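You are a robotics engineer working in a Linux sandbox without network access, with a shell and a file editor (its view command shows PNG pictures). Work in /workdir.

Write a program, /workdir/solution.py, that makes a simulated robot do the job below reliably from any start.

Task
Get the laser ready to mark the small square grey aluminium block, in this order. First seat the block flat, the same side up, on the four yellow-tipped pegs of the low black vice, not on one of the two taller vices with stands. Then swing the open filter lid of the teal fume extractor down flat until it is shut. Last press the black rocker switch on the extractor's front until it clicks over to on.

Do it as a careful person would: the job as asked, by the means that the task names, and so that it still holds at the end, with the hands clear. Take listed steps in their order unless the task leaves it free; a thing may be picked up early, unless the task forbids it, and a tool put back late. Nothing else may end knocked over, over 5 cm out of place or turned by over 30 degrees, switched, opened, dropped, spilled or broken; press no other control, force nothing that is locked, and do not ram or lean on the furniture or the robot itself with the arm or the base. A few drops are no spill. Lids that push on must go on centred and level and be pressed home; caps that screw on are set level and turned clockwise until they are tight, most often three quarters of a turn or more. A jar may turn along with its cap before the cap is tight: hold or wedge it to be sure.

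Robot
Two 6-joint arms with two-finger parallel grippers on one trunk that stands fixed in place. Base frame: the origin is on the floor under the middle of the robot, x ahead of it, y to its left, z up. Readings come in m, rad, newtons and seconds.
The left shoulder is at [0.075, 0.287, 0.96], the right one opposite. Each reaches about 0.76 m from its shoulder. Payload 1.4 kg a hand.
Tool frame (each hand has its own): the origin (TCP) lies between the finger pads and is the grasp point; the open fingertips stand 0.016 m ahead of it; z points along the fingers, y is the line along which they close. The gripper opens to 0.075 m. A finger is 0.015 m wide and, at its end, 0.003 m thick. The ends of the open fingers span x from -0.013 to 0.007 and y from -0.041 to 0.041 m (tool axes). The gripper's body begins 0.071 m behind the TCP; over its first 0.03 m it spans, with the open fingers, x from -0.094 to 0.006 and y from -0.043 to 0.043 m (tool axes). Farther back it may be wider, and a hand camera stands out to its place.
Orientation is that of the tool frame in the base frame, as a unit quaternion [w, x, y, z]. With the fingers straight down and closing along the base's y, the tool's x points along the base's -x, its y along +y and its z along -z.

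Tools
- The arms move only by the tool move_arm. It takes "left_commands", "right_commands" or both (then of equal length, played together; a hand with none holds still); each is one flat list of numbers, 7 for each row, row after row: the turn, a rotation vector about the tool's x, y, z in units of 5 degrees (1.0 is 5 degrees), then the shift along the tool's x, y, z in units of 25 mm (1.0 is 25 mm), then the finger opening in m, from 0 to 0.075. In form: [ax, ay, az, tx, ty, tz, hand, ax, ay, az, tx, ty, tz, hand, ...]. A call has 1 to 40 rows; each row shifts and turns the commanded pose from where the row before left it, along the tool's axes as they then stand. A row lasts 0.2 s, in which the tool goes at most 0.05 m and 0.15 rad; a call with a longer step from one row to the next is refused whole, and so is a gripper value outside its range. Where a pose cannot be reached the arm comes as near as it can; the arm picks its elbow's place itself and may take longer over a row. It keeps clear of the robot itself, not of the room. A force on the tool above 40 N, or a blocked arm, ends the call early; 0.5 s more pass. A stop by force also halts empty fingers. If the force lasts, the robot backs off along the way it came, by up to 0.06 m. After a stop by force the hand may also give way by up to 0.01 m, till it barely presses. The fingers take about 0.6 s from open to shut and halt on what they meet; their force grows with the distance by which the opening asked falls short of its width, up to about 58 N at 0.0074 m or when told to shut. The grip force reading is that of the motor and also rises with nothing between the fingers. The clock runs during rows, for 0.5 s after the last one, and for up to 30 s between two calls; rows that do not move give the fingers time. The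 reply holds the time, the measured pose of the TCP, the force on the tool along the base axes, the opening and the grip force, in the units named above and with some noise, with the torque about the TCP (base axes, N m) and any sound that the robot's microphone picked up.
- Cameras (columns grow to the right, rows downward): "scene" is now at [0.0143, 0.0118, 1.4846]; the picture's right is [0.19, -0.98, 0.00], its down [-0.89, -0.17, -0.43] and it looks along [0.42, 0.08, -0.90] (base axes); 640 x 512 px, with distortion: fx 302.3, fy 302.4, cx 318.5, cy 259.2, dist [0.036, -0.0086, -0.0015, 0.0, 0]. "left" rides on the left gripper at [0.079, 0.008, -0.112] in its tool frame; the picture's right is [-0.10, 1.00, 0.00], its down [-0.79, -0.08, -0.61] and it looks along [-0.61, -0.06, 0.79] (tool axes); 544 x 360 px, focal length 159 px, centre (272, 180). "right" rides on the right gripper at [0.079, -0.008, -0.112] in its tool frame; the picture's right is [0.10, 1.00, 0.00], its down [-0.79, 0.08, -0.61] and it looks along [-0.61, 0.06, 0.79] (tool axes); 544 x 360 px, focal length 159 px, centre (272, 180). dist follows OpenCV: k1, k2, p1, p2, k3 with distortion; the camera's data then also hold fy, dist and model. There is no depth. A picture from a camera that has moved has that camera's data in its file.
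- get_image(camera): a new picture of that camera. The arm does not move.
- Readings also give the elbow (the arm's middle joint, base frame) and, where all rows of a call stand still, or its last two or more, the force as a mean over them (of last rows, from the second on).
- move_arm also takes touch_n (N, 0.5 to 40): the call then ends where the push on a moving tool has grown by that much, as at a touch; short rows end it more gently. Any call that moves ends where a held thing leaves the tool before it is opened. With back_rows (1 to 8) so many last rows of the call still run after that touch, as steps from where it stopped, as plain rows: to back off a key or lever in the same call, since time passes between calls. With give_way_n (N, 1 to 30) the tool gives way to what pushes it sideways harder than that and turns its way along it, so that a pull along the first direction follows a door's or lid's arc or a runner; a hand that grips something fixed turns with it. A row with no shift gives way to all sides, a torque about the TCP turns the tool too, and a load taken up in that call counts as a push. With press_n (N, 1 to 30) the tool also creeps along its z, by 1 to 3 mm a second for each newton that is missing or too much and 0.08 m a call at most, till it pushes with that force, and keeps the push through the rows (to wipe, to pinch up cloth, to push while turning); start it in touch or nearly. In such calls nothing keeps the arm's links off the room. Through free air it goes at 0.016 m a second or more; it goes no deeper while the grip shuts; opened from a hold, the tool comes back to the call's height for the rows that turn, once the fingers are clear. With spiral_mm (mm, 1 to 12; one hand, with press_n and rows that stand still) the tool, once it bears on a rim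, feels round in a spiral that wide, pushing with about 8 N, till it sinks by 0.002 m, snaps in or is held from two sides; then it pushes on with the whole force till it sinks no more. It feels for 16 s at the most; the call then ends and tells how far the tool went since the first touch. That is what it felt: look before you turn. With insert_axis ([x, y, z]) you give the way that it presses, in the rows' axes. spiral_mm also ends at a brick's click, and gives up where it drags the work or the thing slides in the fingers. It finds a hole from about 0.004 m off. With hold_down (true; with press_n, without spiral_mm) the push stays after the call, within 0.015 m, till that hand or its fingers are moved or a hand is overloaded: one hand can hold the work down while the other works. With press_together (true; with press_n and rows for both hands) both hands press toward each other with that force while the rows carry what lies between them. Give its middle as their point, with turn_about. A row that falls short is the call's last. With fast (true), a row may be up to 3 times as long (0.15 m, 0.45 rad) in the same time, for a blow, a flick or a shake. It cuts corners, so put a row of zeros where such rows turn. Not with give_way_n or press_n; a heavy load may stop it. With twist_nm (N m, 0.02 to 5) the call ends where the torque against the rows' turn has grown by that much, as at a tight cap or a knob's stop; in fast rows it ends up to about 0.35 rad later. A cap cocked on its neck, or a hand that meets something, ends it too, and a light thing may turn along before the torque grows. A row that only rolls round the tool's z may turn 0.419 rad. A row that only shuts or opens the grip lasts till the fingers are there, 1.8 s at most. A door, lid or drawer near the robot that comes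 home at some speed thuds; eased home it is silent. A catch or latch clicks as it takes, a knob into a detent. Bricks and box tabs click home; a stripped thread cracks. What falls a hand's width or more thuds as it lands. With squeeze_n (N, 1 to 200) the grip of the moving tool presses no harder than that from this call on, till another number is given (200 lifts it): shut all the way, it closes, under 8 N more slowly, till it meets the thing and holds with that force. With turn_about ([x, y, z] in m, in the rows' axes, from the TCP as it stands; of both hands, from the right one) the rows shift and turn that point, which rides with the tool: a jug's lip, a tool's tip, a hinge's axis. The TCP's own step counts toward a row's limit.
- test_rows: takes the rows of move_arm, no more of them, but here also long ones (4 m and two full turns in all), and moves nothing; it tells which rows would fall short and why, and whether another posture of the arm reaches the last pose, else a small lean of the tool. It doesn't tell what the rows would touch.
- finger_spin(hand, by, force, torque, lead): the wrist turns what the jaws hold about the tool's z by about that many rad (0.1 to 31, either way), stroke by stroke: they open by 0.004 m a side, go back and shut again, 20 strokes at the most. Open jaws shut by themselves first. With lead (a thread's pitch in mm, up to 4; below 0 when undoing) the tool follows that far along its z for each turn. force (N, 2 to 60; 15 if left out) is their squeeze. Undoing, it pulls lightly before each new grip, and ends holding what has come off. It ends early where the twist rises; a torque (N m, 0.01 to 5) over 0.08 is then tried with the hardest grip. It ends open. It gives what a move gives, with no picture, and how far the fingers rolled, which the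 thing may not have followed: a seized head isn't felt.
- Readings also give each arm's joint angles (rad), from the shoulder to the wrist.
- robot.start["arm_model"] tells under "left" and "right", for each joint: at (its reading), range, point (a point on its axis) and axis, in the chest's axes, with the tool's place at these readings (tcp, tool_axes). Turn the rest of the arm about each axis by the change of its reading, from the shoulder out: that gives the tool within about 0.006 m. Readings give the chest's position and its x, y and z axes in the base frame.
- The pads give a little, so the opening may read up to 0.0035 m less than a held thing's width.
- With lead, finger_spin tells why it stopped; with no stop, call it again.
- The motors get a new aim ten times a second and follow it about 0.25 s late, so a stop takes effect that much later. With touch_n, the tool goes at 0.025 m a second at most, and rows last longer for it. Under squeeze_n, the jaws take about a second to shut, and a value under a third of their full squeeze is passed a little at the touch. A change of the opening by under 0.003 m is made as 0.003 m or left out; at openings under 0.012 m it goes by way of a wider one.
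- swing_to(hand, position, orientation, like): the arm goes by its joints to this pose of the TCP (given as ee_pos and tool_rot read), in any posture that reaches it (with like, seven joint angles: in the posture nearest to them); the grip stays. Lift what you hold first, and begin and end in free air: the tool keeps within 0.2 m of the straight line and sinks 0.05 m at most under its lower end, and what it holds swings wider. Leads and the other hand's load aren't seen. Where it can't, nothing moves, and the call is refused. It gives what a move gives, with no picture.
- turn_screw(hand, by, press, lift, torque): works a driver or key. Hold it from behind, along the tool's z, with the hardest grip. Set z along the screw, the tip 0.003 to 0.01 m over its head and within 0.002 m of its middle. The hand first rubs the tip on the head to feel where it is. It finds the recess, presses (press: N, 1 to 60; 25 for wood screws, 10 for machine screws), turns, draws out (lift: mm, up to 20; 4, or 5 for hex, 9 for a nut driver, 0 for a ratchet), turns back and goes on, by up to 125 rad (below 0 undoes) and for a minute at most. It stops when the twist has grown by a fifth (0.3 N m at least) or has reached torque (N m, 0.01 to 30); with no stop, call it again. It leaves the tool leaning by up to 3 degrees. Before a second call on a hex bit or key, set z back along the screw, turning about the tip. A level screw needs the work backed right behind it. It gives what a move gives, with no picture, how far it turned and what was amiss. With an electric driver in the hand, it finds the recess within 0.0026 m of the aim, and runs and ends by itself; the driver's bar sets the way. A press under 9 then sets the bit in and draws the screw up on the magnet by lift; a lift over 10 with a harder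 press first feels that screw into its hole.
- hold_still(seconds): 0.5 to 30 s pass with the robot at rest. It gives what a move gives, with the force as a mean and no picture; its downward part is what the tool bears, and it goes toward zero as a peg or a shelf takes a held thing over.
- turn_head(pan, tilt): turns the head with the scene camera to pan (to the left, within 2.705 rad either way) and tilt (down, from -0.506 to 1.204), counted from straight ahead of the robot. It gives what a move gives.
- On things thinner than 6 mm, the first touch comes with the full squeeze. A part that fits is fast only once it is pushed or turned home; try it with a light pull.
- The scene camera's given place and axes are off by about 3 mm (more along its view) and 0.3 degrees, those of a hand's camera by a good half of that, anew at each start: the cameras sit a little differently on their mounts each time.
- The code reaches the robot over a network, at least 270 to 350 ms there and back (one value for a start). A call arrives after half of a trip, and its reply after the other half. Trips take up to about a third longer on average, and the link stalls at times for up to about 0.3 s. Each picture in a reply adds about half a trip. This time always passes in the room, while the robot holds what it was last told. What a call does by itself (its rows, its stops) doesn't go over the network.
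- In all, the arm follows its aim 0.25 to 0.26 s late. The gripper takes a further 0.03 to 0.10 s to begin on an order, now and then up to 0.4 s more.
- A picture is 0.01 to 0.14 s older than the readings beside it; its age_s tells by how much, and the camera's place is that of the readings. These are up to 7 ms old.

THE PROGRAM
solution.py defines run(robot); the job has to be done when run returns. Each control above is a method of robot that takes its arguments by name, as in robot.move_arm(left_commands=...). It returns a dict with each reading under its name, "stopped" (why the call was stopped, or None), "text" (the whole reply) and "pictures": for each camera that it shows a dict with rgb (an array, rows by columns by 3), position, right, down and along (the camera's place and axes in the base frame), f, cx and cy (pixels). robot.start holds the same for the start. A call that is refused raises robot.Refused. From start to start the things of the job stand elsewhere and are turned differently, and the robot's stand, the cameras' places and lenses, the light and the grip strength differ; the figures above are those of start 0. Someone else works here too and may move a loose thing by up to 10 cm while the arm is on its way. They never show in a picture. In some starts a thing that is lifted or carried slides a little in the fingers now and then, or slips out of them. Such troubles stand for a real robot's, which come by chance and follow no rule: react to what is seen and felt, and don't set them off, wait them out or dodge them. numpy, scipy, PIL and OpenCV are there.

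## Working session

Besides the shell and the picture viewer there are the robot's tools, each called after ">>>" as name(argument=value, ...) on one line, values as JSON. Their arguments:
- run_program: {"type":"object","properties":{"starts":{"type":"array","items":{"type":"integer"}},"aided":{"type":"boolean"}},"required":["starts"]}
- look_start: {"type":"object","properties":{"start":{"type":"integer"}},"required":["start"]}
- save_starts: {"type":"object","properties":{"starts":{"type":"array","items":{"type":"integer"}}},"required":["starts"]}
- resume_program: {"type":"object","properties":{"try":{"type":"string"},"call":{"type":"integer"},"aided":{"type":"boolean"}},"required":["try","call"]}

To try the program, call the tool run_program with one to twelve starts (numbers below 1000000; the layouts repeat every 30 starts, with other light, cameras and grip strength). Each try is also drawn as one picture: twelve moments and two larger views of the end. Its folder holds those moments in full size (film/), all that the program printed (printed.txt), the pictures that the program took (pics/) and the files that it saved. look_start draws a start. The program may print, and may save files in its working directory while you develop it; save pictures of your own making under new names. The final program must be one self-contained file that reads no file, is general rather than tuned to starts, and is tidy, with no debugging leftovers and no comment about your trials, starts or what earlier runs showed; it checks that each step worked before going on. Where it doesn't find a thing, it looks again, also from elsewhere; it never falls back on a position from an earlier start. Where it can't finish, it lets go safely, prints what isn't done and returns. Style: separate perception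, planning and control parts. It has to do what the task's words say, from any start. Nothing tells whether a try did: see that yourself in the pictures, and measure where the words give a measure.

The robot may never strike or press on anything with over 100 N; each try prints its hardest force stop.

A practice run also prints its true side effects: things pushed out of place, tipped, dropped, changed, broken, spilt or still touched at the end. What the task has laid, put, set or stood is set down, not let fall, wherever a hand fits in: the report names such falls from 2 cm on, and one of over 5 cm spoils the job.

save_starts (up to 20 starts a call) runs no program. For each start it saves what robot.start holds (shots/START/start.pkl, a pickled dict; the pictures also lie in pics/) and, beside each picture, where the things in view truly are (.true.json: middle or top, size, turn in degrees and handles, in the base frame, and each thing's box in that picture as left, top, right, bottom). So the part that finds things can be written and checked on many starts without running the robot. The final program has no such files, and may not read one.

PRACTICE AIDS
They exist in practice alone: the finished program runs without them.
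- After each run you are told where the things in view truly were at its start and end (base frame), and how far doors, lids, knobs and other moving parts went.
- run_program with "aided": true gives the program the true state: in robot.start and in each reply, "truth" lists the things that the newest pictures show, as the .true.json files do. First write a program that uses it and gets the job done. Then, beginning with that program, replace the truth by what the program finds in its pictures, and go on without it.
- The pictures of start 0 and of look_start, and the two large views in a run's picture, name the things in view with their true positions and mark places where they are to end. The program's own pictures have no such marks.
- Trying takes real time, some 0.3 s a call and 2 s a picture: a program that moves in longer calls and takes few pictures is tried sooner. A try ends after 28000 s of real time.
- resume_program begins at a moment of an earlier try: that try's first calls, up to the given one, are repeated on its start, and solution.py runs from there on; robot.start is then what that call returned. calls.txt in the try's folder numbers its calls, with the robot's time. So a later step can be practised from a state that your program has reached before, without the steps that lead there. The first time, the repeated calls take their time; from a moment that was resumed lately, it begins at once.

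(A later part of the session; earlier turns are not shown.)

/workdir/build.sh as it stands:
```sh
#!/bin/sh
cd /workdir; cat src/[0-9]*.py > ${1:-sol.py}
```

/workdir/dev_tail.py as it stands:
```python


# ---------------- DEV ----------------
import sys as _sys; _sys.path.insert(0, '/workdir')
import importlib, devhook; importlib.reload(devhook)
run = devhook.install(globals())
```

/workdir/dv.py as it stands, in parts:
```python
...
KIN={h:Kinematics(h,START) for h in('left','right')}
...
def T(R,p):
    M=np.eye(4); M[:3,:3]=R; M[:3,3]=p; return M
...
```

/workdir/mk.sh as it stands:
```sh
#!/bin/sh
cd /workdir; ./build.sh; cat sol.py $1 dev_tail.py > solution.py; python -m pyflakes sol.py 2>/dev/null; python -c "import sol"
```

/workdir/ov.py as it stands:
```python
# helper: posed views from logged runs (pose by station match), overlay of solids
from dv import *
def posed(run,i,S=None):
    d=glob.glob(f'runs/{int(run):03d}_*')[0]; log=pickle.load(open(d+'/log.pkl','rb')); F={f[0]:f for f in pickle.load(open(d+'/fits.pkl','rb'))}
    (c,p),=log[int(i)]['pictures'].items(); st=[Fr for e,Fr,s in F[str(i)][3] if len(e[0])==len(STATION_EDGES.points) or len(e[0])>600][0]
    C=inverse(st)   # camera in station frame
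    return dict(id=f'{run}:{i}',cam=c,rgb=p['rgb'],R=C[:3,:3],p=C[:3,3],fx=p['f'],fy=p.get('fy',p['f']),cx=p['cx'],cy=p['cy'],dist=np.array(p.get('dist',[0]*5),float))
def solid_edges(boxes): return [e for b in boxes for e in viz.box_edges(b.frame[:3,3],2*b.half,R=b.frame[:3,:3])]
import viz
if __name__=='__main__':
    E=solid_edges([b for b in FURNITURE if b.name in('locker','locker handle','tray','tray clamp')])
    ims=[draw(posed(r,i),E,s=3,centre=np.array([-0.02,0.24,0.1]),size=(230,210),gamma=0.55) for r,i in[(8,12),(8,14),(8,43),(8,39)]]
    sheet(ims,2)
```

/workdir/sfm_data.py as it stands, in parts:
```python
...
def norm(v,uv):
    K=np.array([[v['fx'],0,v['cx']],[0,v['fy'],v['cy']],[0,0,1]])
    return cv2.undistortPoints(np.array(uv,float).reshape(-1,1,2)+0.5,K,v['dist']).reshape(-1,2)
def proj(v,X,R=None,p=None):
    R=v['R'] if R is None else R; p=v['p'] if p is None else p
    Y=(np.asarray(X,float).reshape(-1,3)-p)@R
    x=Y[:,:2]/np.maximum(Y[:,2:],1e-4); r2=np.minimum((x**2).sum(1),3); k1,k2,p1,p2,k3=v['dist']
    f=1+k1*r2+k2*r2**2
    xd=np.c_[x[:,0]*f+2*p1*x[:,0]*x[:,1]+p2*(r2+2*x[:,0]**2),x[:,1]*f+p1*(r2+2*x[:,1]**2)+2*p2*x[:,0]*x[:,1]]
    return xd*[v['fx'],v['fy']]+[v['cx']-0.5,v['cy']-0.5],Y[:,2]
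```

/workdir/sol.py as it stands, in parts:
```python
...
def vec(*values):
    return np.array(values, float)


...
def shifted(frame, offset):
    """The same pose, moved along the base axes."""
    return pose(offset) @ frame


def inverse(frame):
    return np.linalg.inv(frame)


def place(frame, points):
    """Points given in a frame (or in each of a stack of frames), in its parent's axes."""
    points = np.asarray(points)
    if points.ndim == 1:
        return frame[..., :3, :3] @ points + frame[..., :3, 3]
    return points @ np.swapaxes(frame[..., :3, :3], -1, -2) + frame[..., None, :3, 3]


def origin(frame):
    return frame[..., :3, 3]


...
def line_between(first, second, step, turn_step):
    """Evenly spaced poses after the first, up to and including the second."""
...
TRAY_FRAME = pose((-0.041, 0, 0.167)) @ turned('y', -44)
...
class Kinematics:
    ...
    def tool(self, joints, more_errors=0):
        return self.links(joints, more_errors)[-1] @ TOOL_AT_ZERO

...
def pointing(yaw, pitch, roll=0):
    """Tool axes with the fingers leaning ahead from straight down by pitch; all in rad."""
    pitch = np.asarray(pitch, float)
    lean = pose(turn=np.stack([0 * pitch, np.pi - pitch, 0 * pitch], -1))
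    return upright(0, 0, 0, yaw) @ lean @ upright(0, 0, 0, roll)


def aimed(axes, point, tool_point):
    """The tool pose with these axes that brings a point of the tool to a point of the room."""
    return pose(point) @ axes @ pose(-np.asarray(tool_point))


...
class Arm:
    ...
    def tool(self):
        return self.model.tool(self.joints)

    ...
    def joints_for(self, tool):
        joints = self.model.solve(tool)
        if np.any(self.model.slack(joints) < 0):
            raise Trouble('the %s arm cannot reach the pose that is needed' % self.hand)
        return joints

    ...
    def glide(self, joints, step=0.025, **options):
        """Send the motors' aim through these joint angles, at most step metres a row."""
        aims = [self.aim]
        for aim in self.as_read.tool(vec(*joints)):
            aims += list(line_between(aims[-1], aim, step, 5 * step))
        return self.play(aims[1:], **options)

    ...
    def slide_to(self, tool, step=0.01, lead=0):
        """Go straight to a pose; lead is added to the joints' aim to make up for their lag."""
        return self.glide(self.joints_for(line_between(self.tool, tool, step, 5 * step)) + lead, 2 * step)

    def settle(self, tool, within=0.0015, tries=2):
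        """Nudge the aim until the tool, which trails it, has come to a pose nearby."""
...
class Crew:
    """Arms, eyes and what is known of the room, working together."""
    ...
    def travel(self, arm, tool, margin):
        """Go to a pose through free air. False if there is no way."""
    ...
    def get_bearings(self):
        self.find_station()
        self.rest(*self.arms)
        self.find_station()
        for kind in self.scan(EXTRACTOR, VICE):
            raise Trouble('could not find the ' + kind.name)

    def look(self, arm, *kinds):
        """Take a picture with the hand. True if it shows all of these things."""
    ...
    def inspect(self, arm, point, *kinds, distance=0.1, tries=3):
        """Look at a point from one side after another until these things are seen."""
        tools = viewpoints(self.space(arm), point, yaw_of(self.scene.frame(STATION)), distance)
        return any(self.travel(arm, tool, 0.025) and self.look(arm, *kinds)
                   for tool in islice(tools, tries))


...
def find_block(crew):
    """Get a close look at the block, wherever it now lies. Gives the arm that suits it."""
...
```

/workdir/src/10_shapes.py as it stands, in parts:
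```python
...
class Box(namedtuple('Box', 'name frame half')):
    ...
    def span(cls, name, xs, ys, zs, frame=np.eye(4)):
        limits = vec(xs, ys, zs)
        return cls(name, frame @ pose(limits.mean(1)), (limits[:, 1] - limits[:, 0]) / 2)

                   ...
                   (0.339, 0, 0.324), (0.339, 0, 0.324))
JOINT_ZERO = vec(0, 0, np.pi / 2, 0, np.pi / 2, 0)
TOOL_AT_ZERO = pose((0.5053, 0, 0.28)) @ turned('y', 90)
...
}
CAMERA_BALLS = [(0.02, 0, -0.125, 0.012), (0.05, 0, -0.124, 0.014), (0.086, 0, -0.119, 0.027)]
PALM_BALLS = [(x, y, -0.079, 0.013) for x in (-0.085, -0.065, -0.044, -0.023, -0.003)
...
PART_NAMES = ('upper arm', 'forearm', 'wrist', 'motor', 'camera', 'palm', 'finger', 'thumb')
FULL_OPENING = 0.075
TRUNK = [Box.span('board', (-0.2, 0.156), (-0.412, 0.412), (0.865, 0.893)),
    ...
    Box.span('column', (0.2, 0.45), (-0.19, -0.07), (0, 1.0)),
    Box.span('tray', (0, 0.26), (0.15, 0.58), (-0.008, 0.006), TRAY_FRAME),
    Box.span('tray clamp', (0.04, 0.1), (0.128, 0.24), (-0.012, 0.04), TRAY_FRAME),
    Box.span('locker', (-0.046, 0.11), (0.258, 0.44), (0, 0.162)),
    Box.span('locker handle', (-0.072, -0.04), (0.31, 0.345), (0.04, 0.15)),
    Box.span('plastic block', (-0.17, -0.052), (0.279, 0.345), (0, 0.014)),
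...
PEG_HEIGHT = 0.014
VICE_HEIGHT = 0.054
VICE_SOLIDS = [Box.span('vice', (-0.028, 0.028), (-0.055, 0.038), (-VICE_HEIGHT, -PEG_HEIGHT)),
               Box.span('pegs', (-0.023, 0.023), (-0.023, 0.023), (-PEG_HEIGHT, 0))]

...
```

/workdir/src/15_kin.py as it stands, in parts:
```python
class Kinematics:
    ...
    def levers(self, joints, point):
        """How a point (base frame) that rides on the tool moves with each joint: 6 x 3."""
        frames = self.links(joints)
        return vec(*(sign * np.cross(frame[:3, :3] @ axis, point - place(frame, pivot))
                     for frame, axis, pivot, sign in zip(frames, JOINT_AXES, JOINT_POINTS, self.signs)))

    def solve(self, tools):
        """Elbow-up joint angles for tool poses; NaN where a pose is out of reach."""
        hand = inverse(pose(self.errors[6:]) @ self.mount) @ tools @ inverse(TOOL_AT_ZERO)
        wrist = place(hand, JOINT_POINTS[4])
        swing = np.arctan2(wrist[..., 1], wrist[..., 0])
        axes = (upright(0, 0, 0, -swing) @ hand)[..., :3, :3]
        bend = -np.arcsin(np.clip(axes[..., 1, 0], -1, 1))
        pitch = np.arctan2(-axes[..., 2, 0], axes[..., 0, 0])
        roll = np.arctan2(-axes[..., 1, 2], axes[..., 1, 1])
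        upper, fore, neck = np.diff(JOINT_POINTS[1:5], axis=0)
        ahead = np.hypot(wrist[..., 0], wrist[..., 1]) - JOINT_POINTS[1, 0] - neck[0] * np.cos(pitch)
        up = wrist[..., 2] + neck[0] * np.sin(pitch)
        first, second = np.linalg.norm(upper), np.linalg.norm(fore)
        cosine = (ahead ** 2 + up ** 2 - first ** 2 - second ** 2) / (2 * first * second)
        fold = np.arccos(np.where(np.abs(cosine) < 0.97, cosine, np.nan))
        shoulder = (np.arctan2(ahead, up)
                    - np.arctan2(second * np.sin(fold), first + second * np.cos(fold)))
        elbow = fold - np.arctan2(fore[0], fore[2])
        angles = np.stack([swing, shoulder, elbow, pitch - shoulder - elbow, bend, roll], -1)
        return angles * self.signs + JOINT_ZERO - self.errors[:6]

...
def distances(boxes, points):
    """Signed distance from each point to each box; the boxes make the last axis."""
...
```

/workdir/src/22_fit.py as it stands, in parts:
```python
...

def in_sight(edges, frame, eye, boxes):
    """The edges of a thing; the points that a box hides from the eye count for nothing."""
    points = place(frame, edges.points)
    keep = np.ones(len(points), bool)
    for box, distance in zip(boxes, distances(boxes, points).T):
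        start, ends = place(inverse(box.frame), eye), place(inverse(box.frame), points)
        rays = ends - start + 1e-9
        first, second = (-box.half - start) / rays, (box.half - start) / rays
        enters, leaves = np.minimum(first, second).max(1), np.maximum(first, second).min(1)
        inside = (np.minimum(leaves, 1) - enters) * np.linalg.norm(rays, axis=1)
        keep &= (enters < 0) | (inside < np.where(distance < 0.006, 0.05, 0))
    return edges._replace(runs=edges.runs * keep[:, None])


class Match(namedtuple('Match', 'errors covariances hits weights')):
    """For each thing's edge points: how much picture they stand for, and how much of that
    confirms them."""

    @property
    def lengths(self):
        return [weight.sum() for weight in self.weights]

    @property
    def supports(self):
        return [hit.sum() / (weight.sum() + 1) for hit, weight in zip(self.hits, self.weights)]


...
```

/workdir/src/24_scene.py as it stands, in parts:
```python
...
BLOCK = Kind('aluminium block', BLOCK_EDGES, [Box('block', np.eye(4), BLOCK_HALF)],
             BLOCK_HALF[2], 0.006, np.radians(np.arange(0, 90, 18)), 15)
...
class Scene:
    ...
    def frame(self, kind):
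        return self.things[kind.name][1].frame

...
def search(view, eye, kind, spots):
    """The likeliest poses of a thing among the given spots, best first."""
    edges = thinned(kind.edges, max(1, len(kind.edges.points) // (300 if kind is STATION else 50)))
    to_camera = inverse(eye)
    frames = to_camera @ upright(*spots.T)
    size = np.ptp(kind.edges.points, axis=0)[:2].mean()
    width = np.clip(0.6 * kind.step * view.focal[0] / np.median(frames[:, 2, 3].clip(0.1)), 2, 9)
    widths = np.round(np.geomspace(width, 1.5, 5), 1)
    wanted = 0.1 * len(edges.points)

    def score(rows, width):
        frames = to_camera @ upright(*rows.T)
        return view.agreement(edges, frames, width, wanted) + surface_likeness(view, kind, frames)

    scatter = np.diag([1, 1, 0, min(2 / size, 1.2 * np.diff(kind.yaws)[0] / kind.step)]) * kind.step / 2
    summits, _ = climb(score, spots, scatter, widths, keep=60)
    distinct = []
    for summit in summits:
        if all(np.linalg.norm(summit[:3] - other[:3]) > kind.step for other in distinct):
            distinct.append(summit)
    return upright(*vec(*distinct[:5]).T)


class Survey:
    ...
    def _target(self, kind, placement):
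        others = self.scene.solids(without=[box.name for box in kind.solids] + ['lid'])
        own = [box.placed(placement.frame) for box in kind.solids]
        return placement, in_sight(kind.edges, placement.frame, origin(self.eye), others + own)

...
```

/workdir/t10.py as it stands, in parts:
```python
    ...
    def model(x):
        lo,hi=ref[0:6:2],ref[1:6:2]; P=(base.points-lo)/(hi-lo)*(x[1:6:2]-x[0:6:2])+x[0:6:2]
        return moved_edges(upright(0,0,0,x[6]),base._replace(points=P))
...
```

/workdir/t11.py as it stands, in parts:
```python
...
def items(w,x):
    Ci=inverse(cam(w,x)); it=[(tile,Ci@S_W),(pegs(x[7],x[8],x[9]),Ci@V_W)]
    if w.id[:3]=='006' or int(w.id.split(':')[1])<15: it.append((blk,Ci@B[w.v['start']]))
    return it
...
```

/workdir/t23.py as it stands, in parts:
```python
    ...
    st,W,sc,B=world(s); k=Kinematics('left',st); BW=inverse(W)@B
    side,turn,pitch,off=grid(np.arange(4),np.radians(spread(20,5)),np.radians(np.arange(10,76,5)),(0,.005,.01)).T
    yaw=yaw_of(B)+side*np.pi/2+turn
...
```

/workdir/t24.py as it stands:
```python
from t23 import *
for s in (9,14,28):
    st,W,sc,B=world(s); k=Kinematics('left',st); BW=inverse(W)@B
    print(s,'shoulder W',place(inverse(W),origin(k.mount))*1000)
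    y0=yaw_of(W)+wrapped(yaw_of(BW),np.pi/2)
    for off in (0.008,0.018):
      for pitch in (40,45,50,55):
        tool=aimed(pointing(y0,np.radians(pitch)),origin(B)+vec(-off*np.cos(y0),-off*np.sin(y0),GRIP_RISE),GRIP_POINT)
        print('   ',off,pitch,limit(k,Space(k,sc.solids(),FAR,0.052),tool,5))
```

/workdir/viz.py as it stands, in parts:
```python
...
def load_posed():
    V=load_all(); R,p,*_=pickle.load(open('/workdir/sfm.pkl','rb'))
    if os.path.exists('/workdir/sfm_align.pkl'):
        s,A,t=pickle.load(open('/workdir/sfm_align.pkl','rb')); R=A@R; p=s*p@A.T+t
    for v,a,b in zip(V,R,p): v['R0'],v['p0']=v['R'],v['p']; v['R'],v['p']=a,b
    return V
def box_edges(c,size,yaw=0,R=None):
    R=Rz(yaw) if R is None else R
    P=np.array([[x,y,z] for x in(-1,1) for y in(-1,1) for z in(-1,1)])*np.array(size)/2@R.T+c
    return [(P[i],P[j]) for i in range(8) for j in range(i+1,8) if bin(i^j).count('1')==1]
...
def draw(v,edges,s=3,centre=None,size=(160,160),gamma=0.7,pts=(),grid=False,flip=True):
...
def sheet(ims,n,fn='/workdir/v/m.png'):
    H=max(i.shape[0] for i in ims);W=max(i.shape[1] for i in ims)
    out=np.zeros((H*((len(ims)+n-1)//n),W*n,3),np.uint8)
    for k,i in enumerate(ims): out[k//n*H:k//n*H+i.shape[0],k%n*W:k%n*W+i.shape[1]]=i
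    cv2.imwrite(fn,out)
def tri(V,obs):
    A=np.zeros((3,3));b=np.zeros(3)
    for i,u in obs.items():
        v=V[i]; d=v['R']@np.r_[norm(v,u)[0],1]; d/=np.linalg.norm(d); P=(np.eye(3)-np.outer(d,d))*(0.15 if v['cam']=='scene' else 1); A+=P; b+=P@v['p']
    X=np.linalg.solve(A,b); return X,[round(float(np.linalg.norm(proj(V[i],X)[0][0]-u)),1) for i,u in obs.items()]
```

View /workdir/v/m.png

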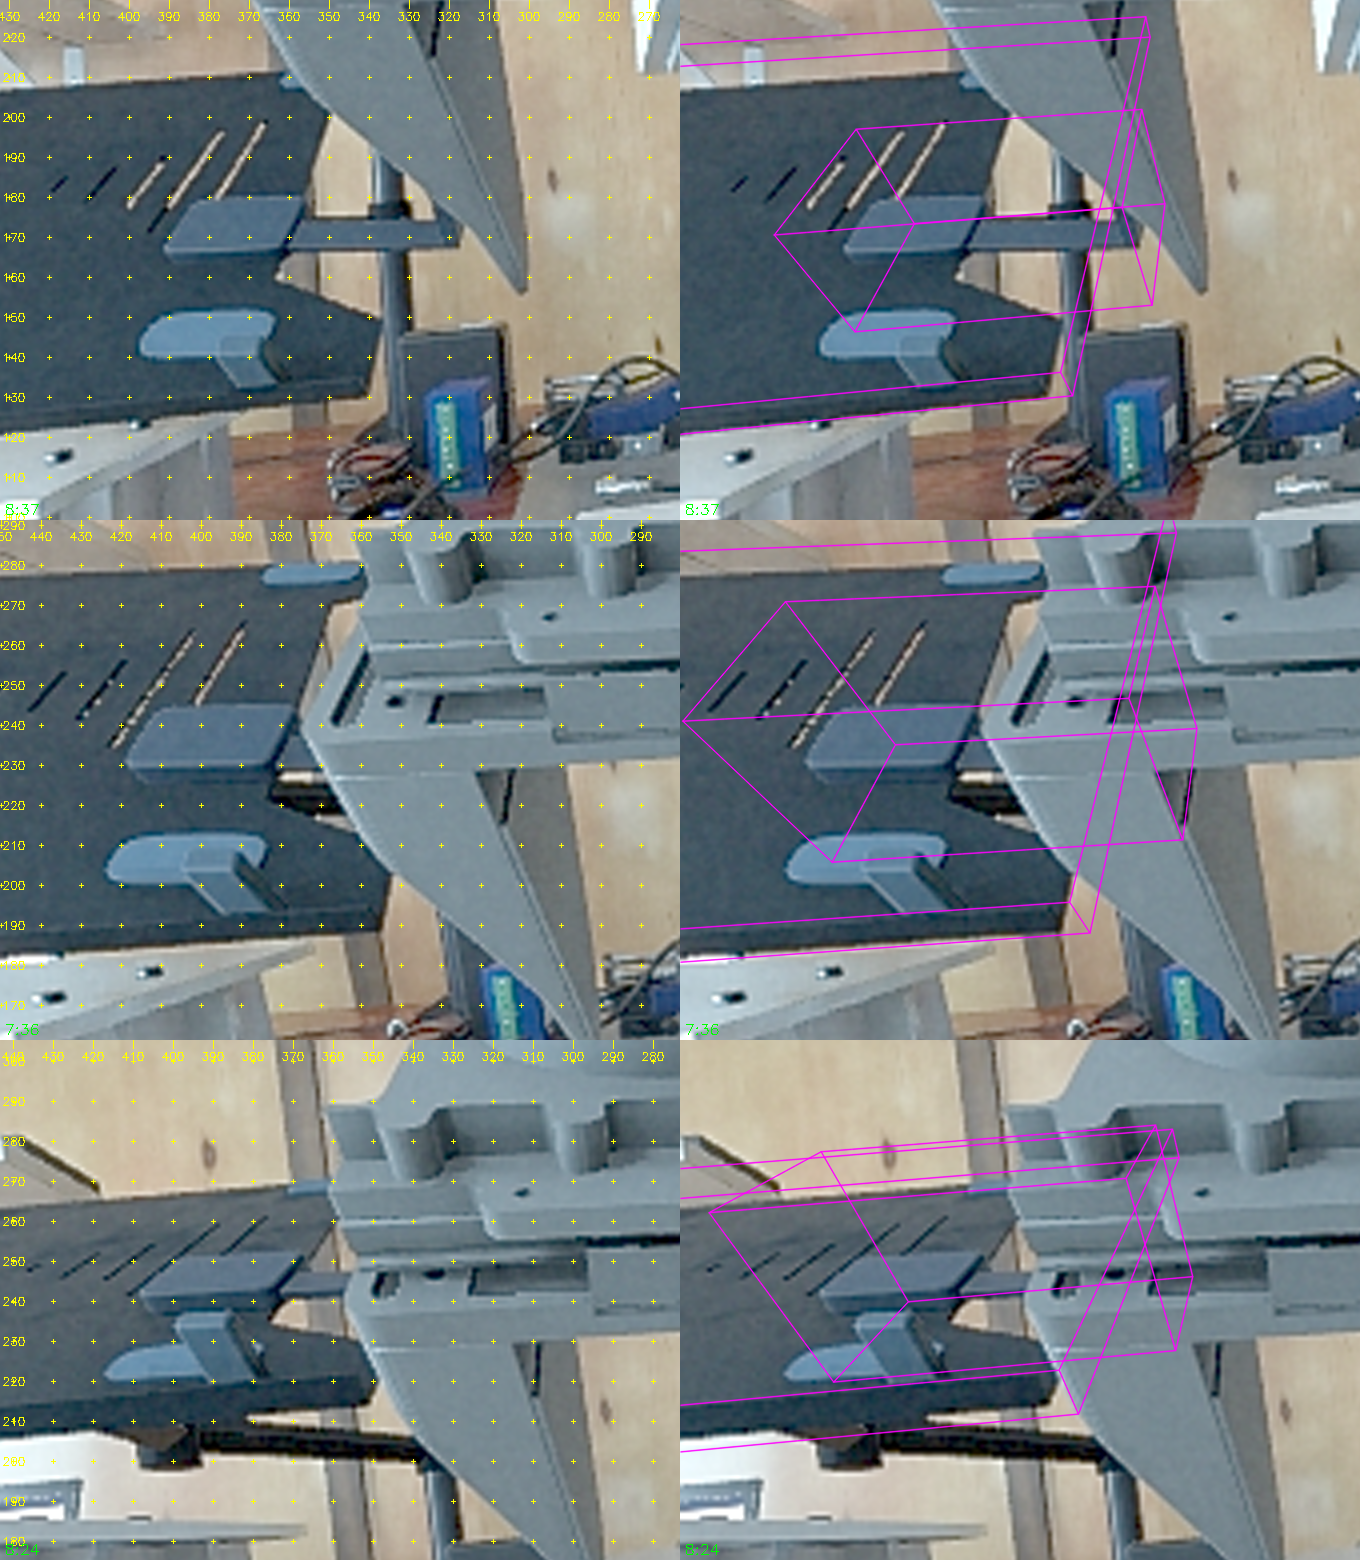

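```bash
cd /workdir; cat > t27.py <<'E'
from ov import *
ims=[draw(posed(r,i),[],s=6,centre=np.array([-0.01,0.175,0.205]),size=(110,70),gamma=0.5,grid=10) for r,i in[(8,37),(7,36),(8,24),(8,43),(8,14),(8,8)]]
sheet(ims,2)
E
python t27.py
```

```text
(no output)
```

View /workdir/v/m.png

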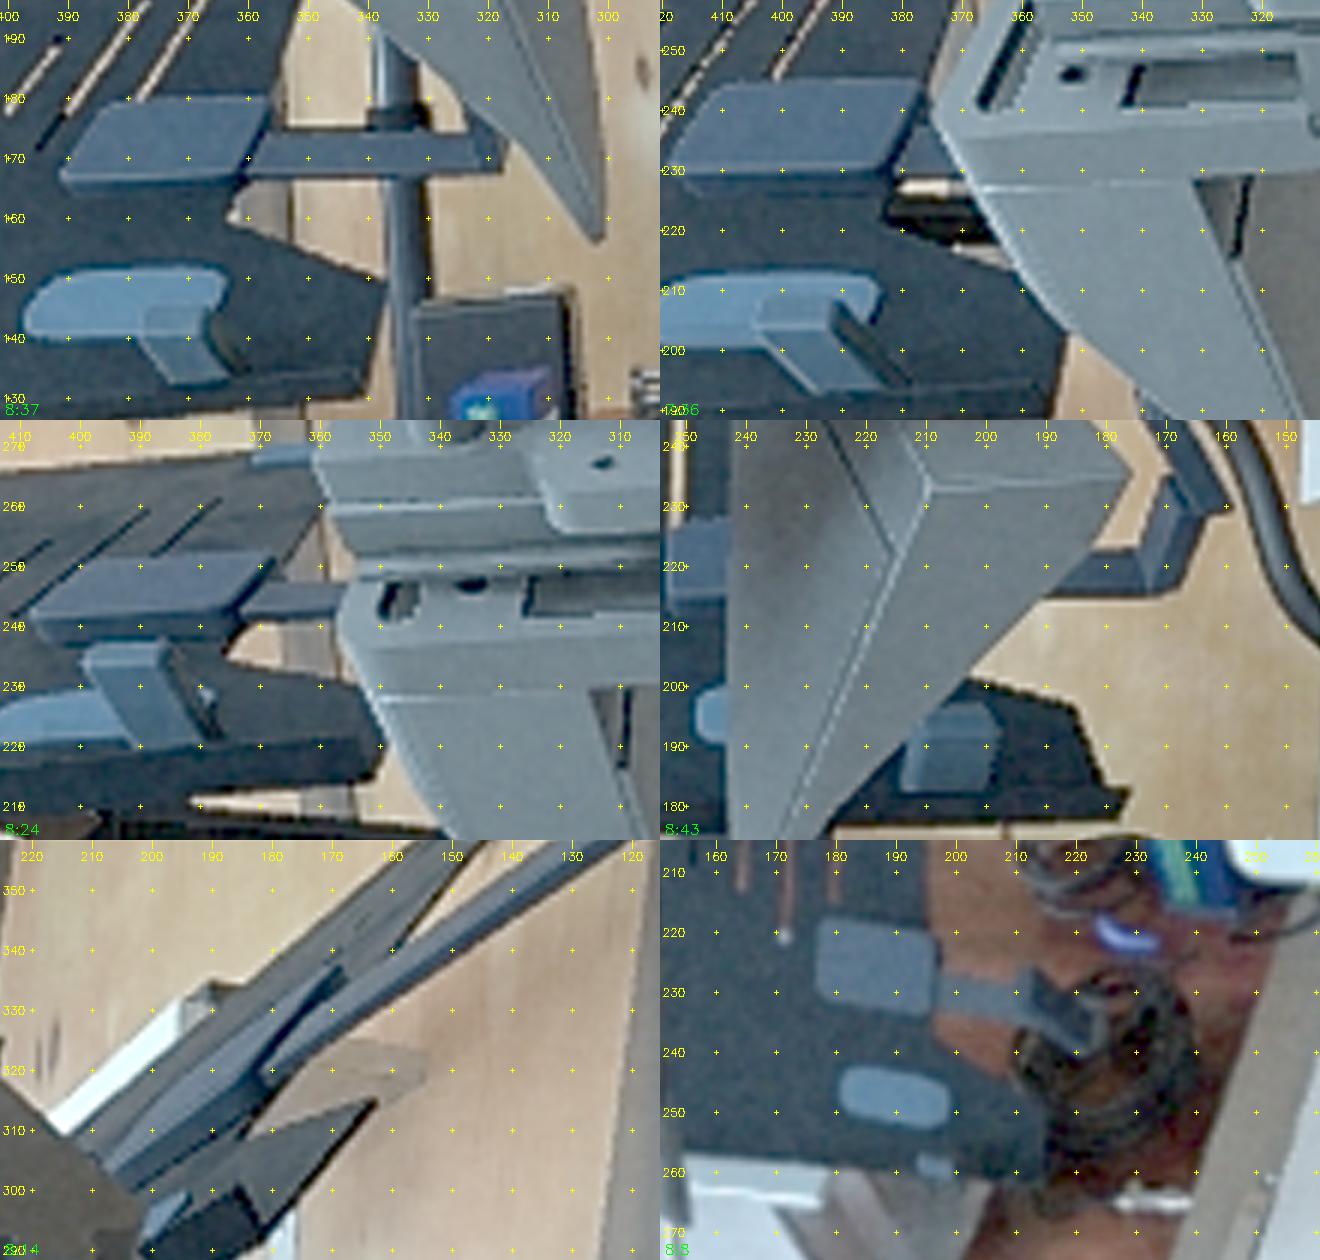

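```bash
cd /workdir; cat > t26.py <<'E'
from ov import *
np.set_printoptions(precision=1,suppress=True)
V=[posed(*a) for a in[(8,37),(7,36),(8,24),(8,43),(8,14),(8,8)]]
for n,o in dict(pegFL={0:(378,141),1:(404.5,205),2:(399.5,233)},pegBR={0:(368,145),1:(391,208.5),2:(385.5,237.5),3:(199,197.5)},foot={0:(373,132.5),1:(394,193),2:(390.5,220),3:(214,182.5)},corner={0:(341,131),1:(355,188.5),2:(351,214.5),3:(178,179)},lip={0:(339,135),1:(353.5,194.5),2:(350,221),3:(176,183)},hFL={0:(391,167.5),1:(420,230.5),2:(408,241.5),5:(177,230.5)},hBR={0:(356.5,180),1:(376.5,245),2:(368,251.5),5:(196.5,220.5)},bar={0:(318,168),3:(168,216),5:(213,233)},tab={3:(159,230),5:(223,239.5)}).items():
    X,r=tri(V,{k:np.array(u,float) for k,u in o.items()}); print(n,X*1000,'tray',place(inverse(TRAY_FRAME),X)*1000,r)
E
python t26.py
python - <<'E'
import sys,os; sys.path.insert(0,'/workdir'); os.chdir('/workdir')
from dv import *
# views of the left hand's camera and wrist by the other cameras
log=pickle.load(open('runs/008_start0/log.pkl','rb'))
for i,r in enumerate(log): print(i,r.get('tool'),list((r.get('pictures') or {}).keys()),end='; ')
E
ls runs/008_start0/film runs/004_start0/pics runs/005_start0/pics runs/006_start15/pics | grep -v json | tr '\n' ' '
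```

```text
pegFL [-53.5 195.4 183.8] tray [  2.7 195.4  20.8] [0.5, 0.8, 0.5]
pegBR [-52.6 182.5 187.5] tray [  5.9 182.5  22.9] [1.2, 0.8, 0.5, 1.0]
foot [-42.3 196.2 171.2] tray [  2.  196.2   3.9] [0.8, 1.1, 1.8, 1.0]
corner [-40.4 155.9 163.8] tray [ -1.8 155.9  -2.7] [0.7, 1.0, 0.4, 0.8]
lip [-40.9 153.4 169.6] tray [  1.8 153.4   1.8] [0.6, 0.8, 0.9, 0.5]
hFL [  4.  247.  218.1] tray [ 67.9 247.    5.5] [0.3, 0.6, 0.6, 0.4]
hBR [ 24.2 201.5 236.2] tray [ 95.  201.5   4.5] [0.5, 0.8, 0.3, 0.2]
bar [ -3.1 133.6 210.7] tray [ 57.6 133.6   5.1] [1.2, 1.8, 11.5]
tab [-17.8 127.5 225.1] tray [ 57.  127.5  25.7] [0.2, 0.8]
0 None ['scene', 'right', 'left']; 1 turn_head []; 2 get_image ['scene']; 3 move_arm []; 4 move_arm []; 5 turn_head []; 6 get_image ['scene']; 7 turn_head []; 8 get_image ['scene']; 9 turn_head []; 10 get_image ['scene']; 11 move_arm []; 12 get_image ['left']; 13 move_arm []; 14 get_image ['left']; 15 move_arm []; 16 move_arm []; 17 get_image ['left']; 18 move_arm []; 19 get_image ['left']; 20 move_arm []; 21 move_arm []; 22 get_image ['left']; 23 move_arm []; 24 get_image ['left']; 25 move_arm []; 26 move_arm []; 27 move_arm []; 28 move_arm []; 29 move_arm []; 30 get_image ['left']; 31 move_arm []; 32 get_image ['left']; 33 move_arm []; 34 move_arm []; 35 get_image ['left']; 36 move_arm []; 37 get_image ['left']; 38 move_arm []; 39 get_image ['left']; 40 move_arm []; 41 move_arm []; 42 move_arm []; 43 get_image ['left']; runs/004_start0/pics: 000_left.png 000_right.png 000_scene.png 005_scene.png  runs/005_start0/pics: 000_left.png 000_right.png 000_scene.png 005_scene.png 007_left.png 009_left.png 012_left.png 014_left.png 016_left.png 017_scene.png 019_left.png 021_left.png 022_scene.png 024_left.png 028_right.png 030_right.png 033_right.png 035_right.png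 036_scene.png 038_right.png 039_scene.png 041_right.png 042_scene.png 044_right.png  runs/006_start15/pics: 000_left.png 000_right.png 000_scene.png 005_scene.png 007_scene.png 009_scene.png 011_scene.png 014_left.png 017_left.png 019_left.png 021_left.png 024_left.png 026_left.png 028_left.png 031_left.png 033_left.png 035_left.png 038_left.png 040_left.png 042_left.png 045_left.png 047_left.png 049_left.png 052_left.png 054_left.png 056_left.png 059_left.png 062_left.png 064_left.png 067_left.png 069_left.png 073_right.png 075_right.png 078_right.png 080_right.png 083_right.png 085_right.png 087_right.png 090_right.png 092_right.png 095_right.png 097_right.png 099_right.png 102_right.png 104_right.png 106_right.png 109_right.png 111_right.png 113_right.png 116_right.png 118_right.png 120_right.png 123_right.png 125_right.png  runs/008_start0/film: 00_0s.png 01_2s.png 02_15s.png 03_18s.png 04_30s.png 05_36s.png 06_56s.png 07_65s.png 08_76s.png 09_82s.png 10_96s.png 11_97s.png 
```

```bash
cd /workdir; cat > t28.py <<'E'
# pictures of a hand, posed in that hand's tool frame
from dv import *
import viz
V=load_posed()
def toolview(v,h):
    Tt=KIN[h].tool(np.delete(v['q'][h],2)); C=inverse(Tt)@T(v['W'],v['t'])@T(v['R'],v['p']); return dict(v,R=C[:3,:3],p=C[:3,3],hand=h,id=v['id']+' '+h)
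def campose(h):
    s=1 if h=='left' else -1
    R=np.column_stack([(-.1*s,1,0),(-.79,-.08*s,-.61),(-.61,-.06*s,.79)]); U,_,Vt=np.linalg.svd(R); return T(U@Vt,(0.079,0.008*s,-0.112))
c=[]
for v in V:
    for h in('left','right'):
        if v['cam']==h: continue
        w=toolview(v,h); u,z=proj(w,np.array([0.086,0,-0.119])); H,W=v['rgb'].shape[:2]
        if z[0]>0.03 and 30<u[0][0]<W-30 and 30<u[0][1]<H-30: c.append((v['fx']/z[0],w))
c.sort(key=lambda a:-a[0])
if __name__=='__main__':
    print([(round(a),w['id']) for a,w in c[:40]])
    ims=[]
    for a,w in c[:40:2]:
        F=campose(w['hand']); E=viz.box_edges(place(F,vec(0,0,-0.015)),(0.03,0.03,0.03),R=F[:3,:3]); n=int(a*0.1)
        ims.append(cv2.resize(draw(w,E,s=4,centre=np.array([0.08,0,-0.119]),size=(n,n),gamma=0.5),(270,270)))
    sheet(ims,5)
E
python t28.py
```

```text
[(843, 's1:0:scene left'), (809, 's24:0:scene left'), (800, 's28:0:scene left'), (798, 's26:0:scene left'), (772, '005:0:scene right'), (764, 's6:0:scene right'), (764, 's1:0:scene right'), (743, 's21:0:scene right'), (739, 's17:0:scene left'), (736, 's13:0:scene left'), (735, 's27:0:scene left'), (724, 's21:0:scene left'), (721, 's17:0:scene right'), (716, 's13:0:scene right'), (716, 's8:0:scene right'), (715, '005:0:scene left'), (696, '006:4:scene left'), (690, 's7:0:scene right'), (685, 's9:0:scene right'), (683, 's26:0:scene right'), (677, 's4:0:scene right'), (675, 's20:0:scene left'), (675, 's20:0:scene right'), (674, 's24:0:scene right'), (670, 's23:0:scene left'), (660, 's11:0:scene left'), (653, 's8:0:scene left'), (653, 's12:0:scene right'), (650, 's25:0:scene right'), (648, 's23:0:scene right'), (647, 's22:0:scene right'), (632, 's18:0:scene right'), (629, 's27:0:scene right'), (627, 's16:0:scene right'), (619, 's6:0:scene left'),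 (618, 's3:0:scene left'), (618, '006:0:scene left'), (616, '006:0:scene right'), (610, 's11:0:scene right'), (602, 's9:0:scene left')]
```

View /workdir/v/m.png

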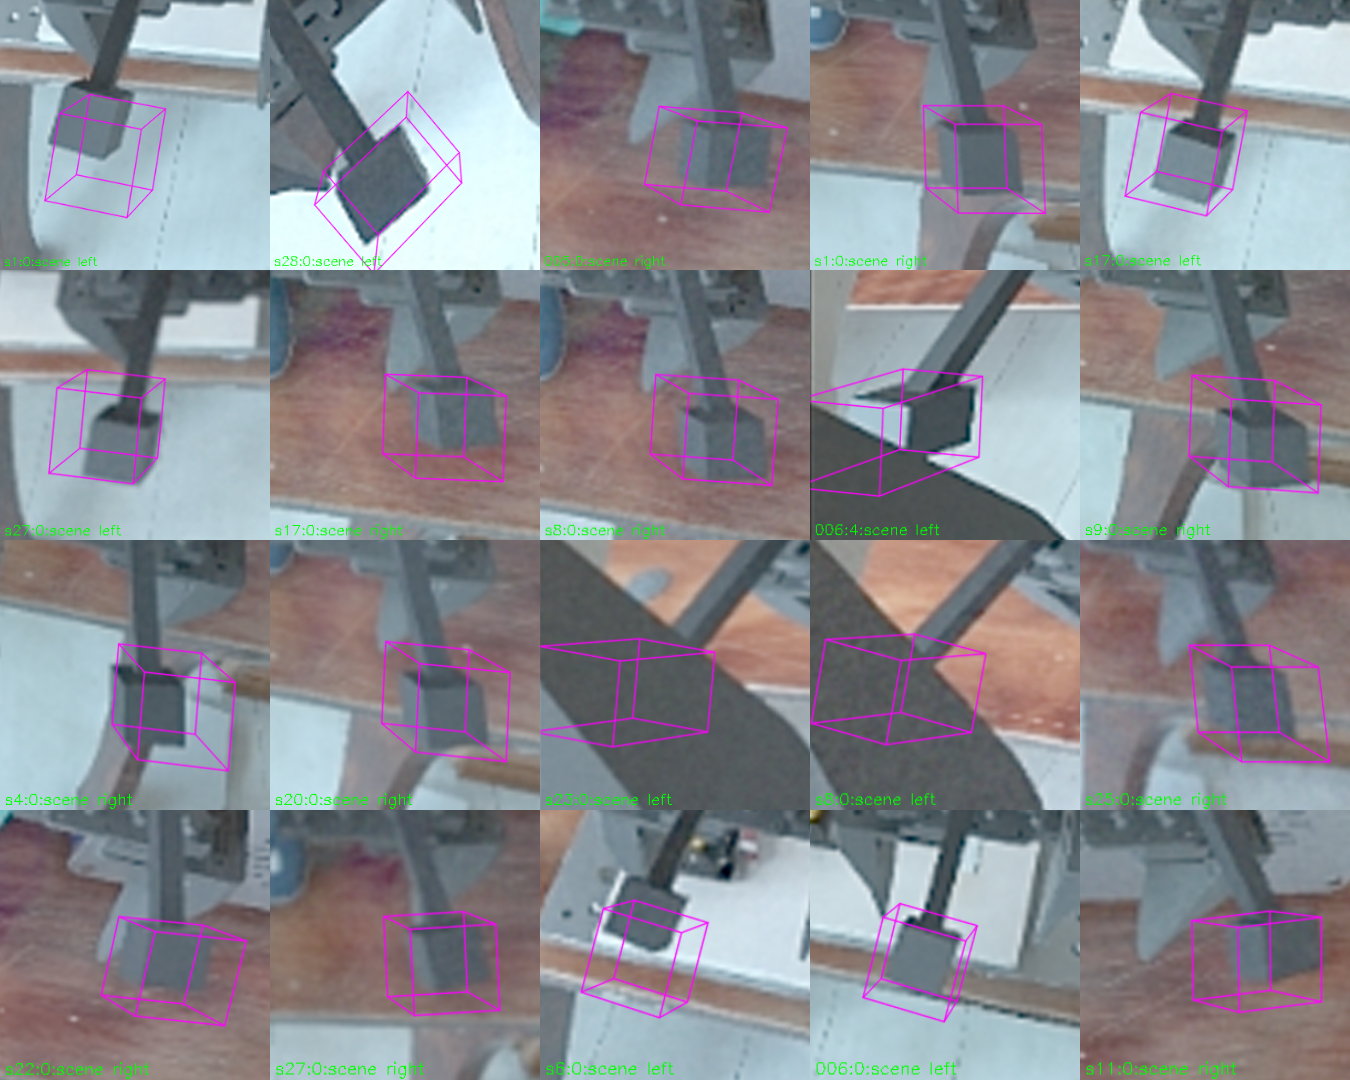

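```bash
cd /workdir; python - <<'E'
p='src/10_shapes.py'; s=open(p).read()
s=s.replace("""CAMERA_BALLS = [(0.02, 0, -0.125, 0.012), (0.05, 0, -0.124, 0.014), (0.086, 0, -0.119, 0.027)]""",
"""CAMERA_BALLS = [(0.02, 0, -0.125, 0.012), (0.05, 0, -0.124, 0.012)] + [
    (x, y, z, 0.009) for y in (-0.014, 0.014)
    for x, z in ((0.0795, -0.124), (0.0965, -0.124), (0.088, -0.1325), (0.088, -0.1155))]""")
s=s.replace("""    Box.span('tray', (0, 0.26), (0.15, 0.58), (-0.008, 0.006), TRAY_FRAME),
    Box.span('tray clamp', (0.04, 0.1), (0.128, 0.24), (-0.012, 0.04), TRAY_FRAME),
    Box.span('locker', (-0.046, 0.11), (0.258, 0.44), (0, 0.162)),
""","""    Box.span('tray', (-0.002, 0.25), (0.153, 0.56), (-0.005, 0.006), TRAY_FRAME),
    Box.span('tray stop', (0, 0.008), (0.181, 0.198), (0, 0.024), TRAY_FRAME),
    Box.span('tray stop', (0, 0.008), (0.51, 0.535), (0, 0.024), TRAY_FRAME),
    Box.span('tray clamp', (0.054, 0.09), (0.123, 0.154), (-0.006, 0.028), TRAY_FRAME),
    Box.span('locker', (-0.014, 0.11), (0.267, 0.44), (0, 0.162)),
    Box.span('locker door', (-0.04, 0), (0.285, 0.44), (0, 0.14)),
    Box.span('locker foot', (-0.037, 0.11), (0.258, 0.44), (0, 0.019)),
    Box.span('locker roof', (-0.046, 0.11), (0.258, 0.44), (0.136, 0.145)),
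    Box.span('cables', (0.115, 0.45), (0.15, 0.44), (0, 0.07)),
""")
open(p,'w').write(s)
E
./build.sh; python t24.py; sed -i 's/(0,.005,.01)/(0,.005,.01,.014)/' t23.py; python t23.py | awk '$1==1||$1==2||$1==4||$1==9||$1==14||$1==19||$1==24||$1==28||$1==29||$1==0'
```

```text
9 shoulder W [ 10.  350.  960.1]
    0.008 40 palm/locker roof 4 finger/desk 5 thumb/desk 5 wrist/tray 5 wrist/tray stop 7 slack 0.96
    0.008 45 palm/locker roof 2 finger/desk 5 thumb/desk 5 finger/locker roof 6 palm/tray 13 slack 0.87
    0.008 50 palm/locker roof -0 finger/locker roof 5 finger/desk 5 thumb/desk 5 palm/tray 14 slack 0.79
    0.008 55 palm/locker roof -2 finger/locker roof 5 finger/desk 6 thumb/desk 6 camera/desk 6 slack 0.73
    0.018 40 palm/locker roof 2 finger/desk 5 thumb/desk 5 finger/locker 7 wrist/tray 12 slack 0.92
    0.018 45 palm/locker roof -0 finger/locker roof 5 finger/desk 5 thumb/desk 5 palm/tray 13 slack 0.83
    0.018 50 palm/locker roof -2 finger/locker roof 4 finger/desk 5 thumb/desk 5 palm/tray 14 slack 0.75
    0.018 55 palm/locker roof -0 finger/locker roof 4 finger/desk 6 thumb/desk 6 camera/desk 12 slack 0.68
14 shoulder W [-169.7  204.2  960.1]
    0.008 40 upper arm/board 75 camera/head 160 thumb/head 177 palm/head 179 forearm/head 193 slack -1.00
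    0.008 45 upper arm/board 75 camera/head 159 thumb/head 177 palm/head 179 forearm/head 193 slack -1.00
    0.008 50 wrist/tray stop -11 palm/locker roof -3 finger/locker -2 finger/locker roof 3 camera/plate 5 slack 0.73
    0.008 55 wrist/tray stop -3 palm/locker roof -0 camera/desk 2 finger/locker 3 finger/locker roof 4 slack 0.81
    0.018 40 upper arm/board 75 camera/head 160 thumb/head 177 palm/head 179 forearm/head 193 slack -1.00
    0.018 45 wrist/tray stop -11 palm/locker roof -3 finger/locker -2 finger/locker roof 3 wrist/tray 5 slack 0.60
    0.018 50 wrist/tray stop -3 palm/locker roof -1 finger/locker roof 4 finger/locker 4 thumb/desk 5 slack 0.80
    0.018 55 palm/locker roof 2 camera/desk 2 wrist/tray stop 3 finger/locker roof 5 camera/plate 5 slack 0.86
28 shoulder W [-219.3  304.5  960. ]
    0.008 40 upper arm/board 75 camera/head 154 thumb/head 173 palm/head 177 upper arm/trunk 191 slack -1.00
    0.008 45 upper arm/board 75 camera/head 153 thumb/head 172 palm/head 176 upper arm/trunk 191 slack -1.00
    0.008 50 upper arm/board 75 camera/head 152 thumb/head 171 palm/head 175 upper arm/trunk 191 slack -1.00
    0.008 55 thumb/plate -8 camera/desk 2 wrist/tray stop 3 finger/desk 6 thumb/desk 6 slack 0.62
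    0.018 40 upper arm/board 75 camera/head 155 thumb/head 173 palm/head 177 upper arm/trunk 191 slack -1.00
    0.018 45 upper arm/board 75 camera/head 153 thumb/head 172 palm/head 176 upper arm/trunk 191 slack -1.00
    0.018 50 thumb/plate -7 wrist/tray stop 2 finger/desk 5 thumb/desk 5 palm/tray 14 slack 0.48
    0.018 55 thumb/plate -7 camera/desk 4 finger/desk 6 thumb/desk 6 wrist/tray stop 10 slack 0.73
 0 [358. 334.] -15    1.5 y  75 t  0 p30 o 0|   1.5 y  75 t  0 p30 o 0|   1.5 y  75 t  0 p30 o 0 finger/desk 5 thumb/desk 5 thumb/plate 5 slack 0.74
 1 [399. 334.]   2   16.9 y   2 t  0 p30 o 0|  16.9 y   2 t  0 p30 o 0|   5.0 y  72 t-20 p40 o 0 palm/vice 1 thumb/plate 3 thumb/vice 5 slack 0.75
 2 [457. 371.]   6    2.0 y   6 t  0 p55 o 0|   1.3 y   6 t  0 p55 o 5|   1.3 y   6 t  0 p55 o 5 finger/desk 6 thumb/desk 6 finger/locker roof 7 slack 0.68
 4 [454. 357.]  19    2.0 y  19 t  0 p50 o 0|   2.0 y  19 t  0 p50 o 0|   1.6 y  14 t -5 p50 o 0 thumb/plate 5 finger/desk 5 thumb/desk 5 slack 0.79
 9 [469. 364.] -12    3.8 y -12 t  0 p50 o 0|   3.8 y -12 t  0 p50 o 0|   1.4 y   3 t 15 p55 o14 finger/desk 6 thumb/desk 6 finger/locker roof 6 slack 0.67
14 [497.1 376. ]  14   82.4 y  14 t  0 p55 o 0|  14.6 y  14 t  0 p55 o14|  13.6 y   9 t -5 p55 o14 palm/locker roof -3 camera/desk 2 finger/locker 3 slack 0.83
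19 [458. 349.]  16    3.3 y  16 t  0 p50 o 0|   3.3 y  16 t  0 p50 o 0|   2.1 y  -4 t-20 p50 o 0 thumb/plate 3 finger/desk 5 thumb/desk 5 slack 0.56
24 [410. 334.]   6   16.8 y   6 t  0 p35 o 0|  16.8 y   6 t  0 p35 o 0|   7.9 y -14 t-20 p35 o14 thumb/plate -4 finger/desk 5 thumb/desk 5 slack 0.56
28 [489.3 330.1]  -7  226.7 y  -7 t  0 p60 o 0|  40.5 y  -7 t  0 p55 o14|  22.0 y -17 t-10 p55 o14 thumb/plate -7 camera/desk 2 finger/desk 6 slack 0.57
29 [466. 348.]   3    3.8 y   3 t  0 p50 o 0|   3.1 y   3 t  0 p50 o 5|   2.0 y -17 t-20 p50 o 0 finger/desk 5 thumb/desk 5 thumb/plate 7 slack 0.83
```

```bash
cd /workdir; python - <<'E'
p='src/22_fit.py'; s=open(p).read()
a=s.index('def in_sight'); b=s.index('class Match')
s=s[:a]+'''def in_sight(edges, frame, eye, own_boxes, other_boxes):
    """The edges of a thing; the points that a box hides from the eye count for nothing."""
    points = place(frame, edges.points)
    keep = np.ones(len(points), bool)
    boxes = own_boxes + other_boxes
    borders = (distances(boxes, points).T < 0.006) & (np.arange(len(boxes)) < len(own_boxes))[:, None]
    for box, border in zip(boxes, borders):
        start, ends = place(inverse(box.frame), eye), place(inverse(box.frame), points)
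        rays = ends - start + 1e-9
        first, second = (-box.half - start) / rays, (box.half - start) / rays
        enters, leaves = np.minimum(first, second).max(1), np.maximum(first, second).min(1)
        inside = (np.minimum(leaves, 1) - enters) * np.linalg.norm(rays, axis=1)
        keep &= (enters < 0) | (inside < np.where(border, 0.05, 0.004))
    return edges._replace(runs=edges.runs * keep[:, None])


'''+s[b:]
open(p,'w').write(s)
p='src/24_scene.py'; s=open(p).read()
s=s.replace("origin(self.eye), others + own)","origin(self.eye), own, others)")
s=s.replace("""        if all(np.linalg.norm(summit[:3] - other[:3]) > kind.step for other in distinct):""",
"""        if all(np.linalg.norm(summit[:3] - other[:3]) > kind.step or abs(summit[3] - other[3]) > 0.7
               for other in distinct):""")
open(p,'w').write(s)
p='src/10_shapes.py'; s=open(p).read()
s=s.replace("(-0.028, 0.028), (-0.055, 0.038)","(-0.025, 0.025), (-0.04, 0.04)")
s=s.replace("""               Box.span('pegs',""","""               Box.span('screw', (-0.018, 0.018), (-0.056, 0.056), (-VICE_HEIGHT, -PEG_HEIGHT)),
               Box.span('pegs',""")
s=s.replace("JOINT_ZERO =","JOINT_STIFFNESS = vec(80, 80, 80, 14, 10, 10)\nJOINT_ZERO =")
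s=s.replace("FULL_OPENING =","FINGERTIP = vec(-0.001, 0, 0.016)\nFULL_OPENING =")
open(p,'w').write(s)
p='src/15_kin.py'; s=open(p).read()
s=s.replace('''    def solve(self''','''    def lead(self, joints, force):
        """How far each joint's aim must lie beyond it for the fingertips to exert a force."""
        return self.levers(joints, place(self.tool(joints), FINGERTIP)) @ force / JOINT_STIFFNESS

    def solve(self''')
open(p,'w').write(s)
E
cat > x_drag.py <<'E'

def run(robot):
    crew = Crew(robot)
    crew.get_bearings()
    arm = find_block(crew)
    for force, way in ((2, vec(0, 0.03, 0)), (4, vec(0.02, 0.0, 0)), (4, vec(-0.02, 0.01, 0))):
        block = crew.scene.frame(BLOCK)
        tool = aimed(pointing(0, np.radians(55)), origin(block) + (-0.005, 0, 0.0115), FINGERTIP)
        arm.opening = 0.02
        crew.travel(arm, shifted(tool, (0, 0, 0.02)), 0.012)
        crew.look(arm, BLOCK)
        arm.slide_to(shifted(tool, (0, 0, 0.004)), 0.005)
        arm.settle(shifted(tool, (0, 0, 0.004)))
        q = arm.joints_for(tool)
        arm.glide([q + arm.model.lead(q, vec(0, 0, -force))], 0.005)
        crew.look(arm, BLOCK)
        F = vec(0, 0, -force) + way / np.linalg.norm(way) * 0.6 * (force + 1)
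        qs = arm.joints_for(line_between(tool, shifted(tool, way), 0.004, 0.1))
        arm.glide([q + arm.model.lead(q, F) for q in qs])
        crew.look(arm, BLOCK)
        arm.glide([arm.joints])
        arm.slide_to(shifted(arm.tool, (-0.01, 0, 0.03)))
        crew.look(arm, BLOCK)
        crew.inspect(arm, origin(block), BLOCK)
E
./mk.sh x_drag.py
```

```text
(no output)
```

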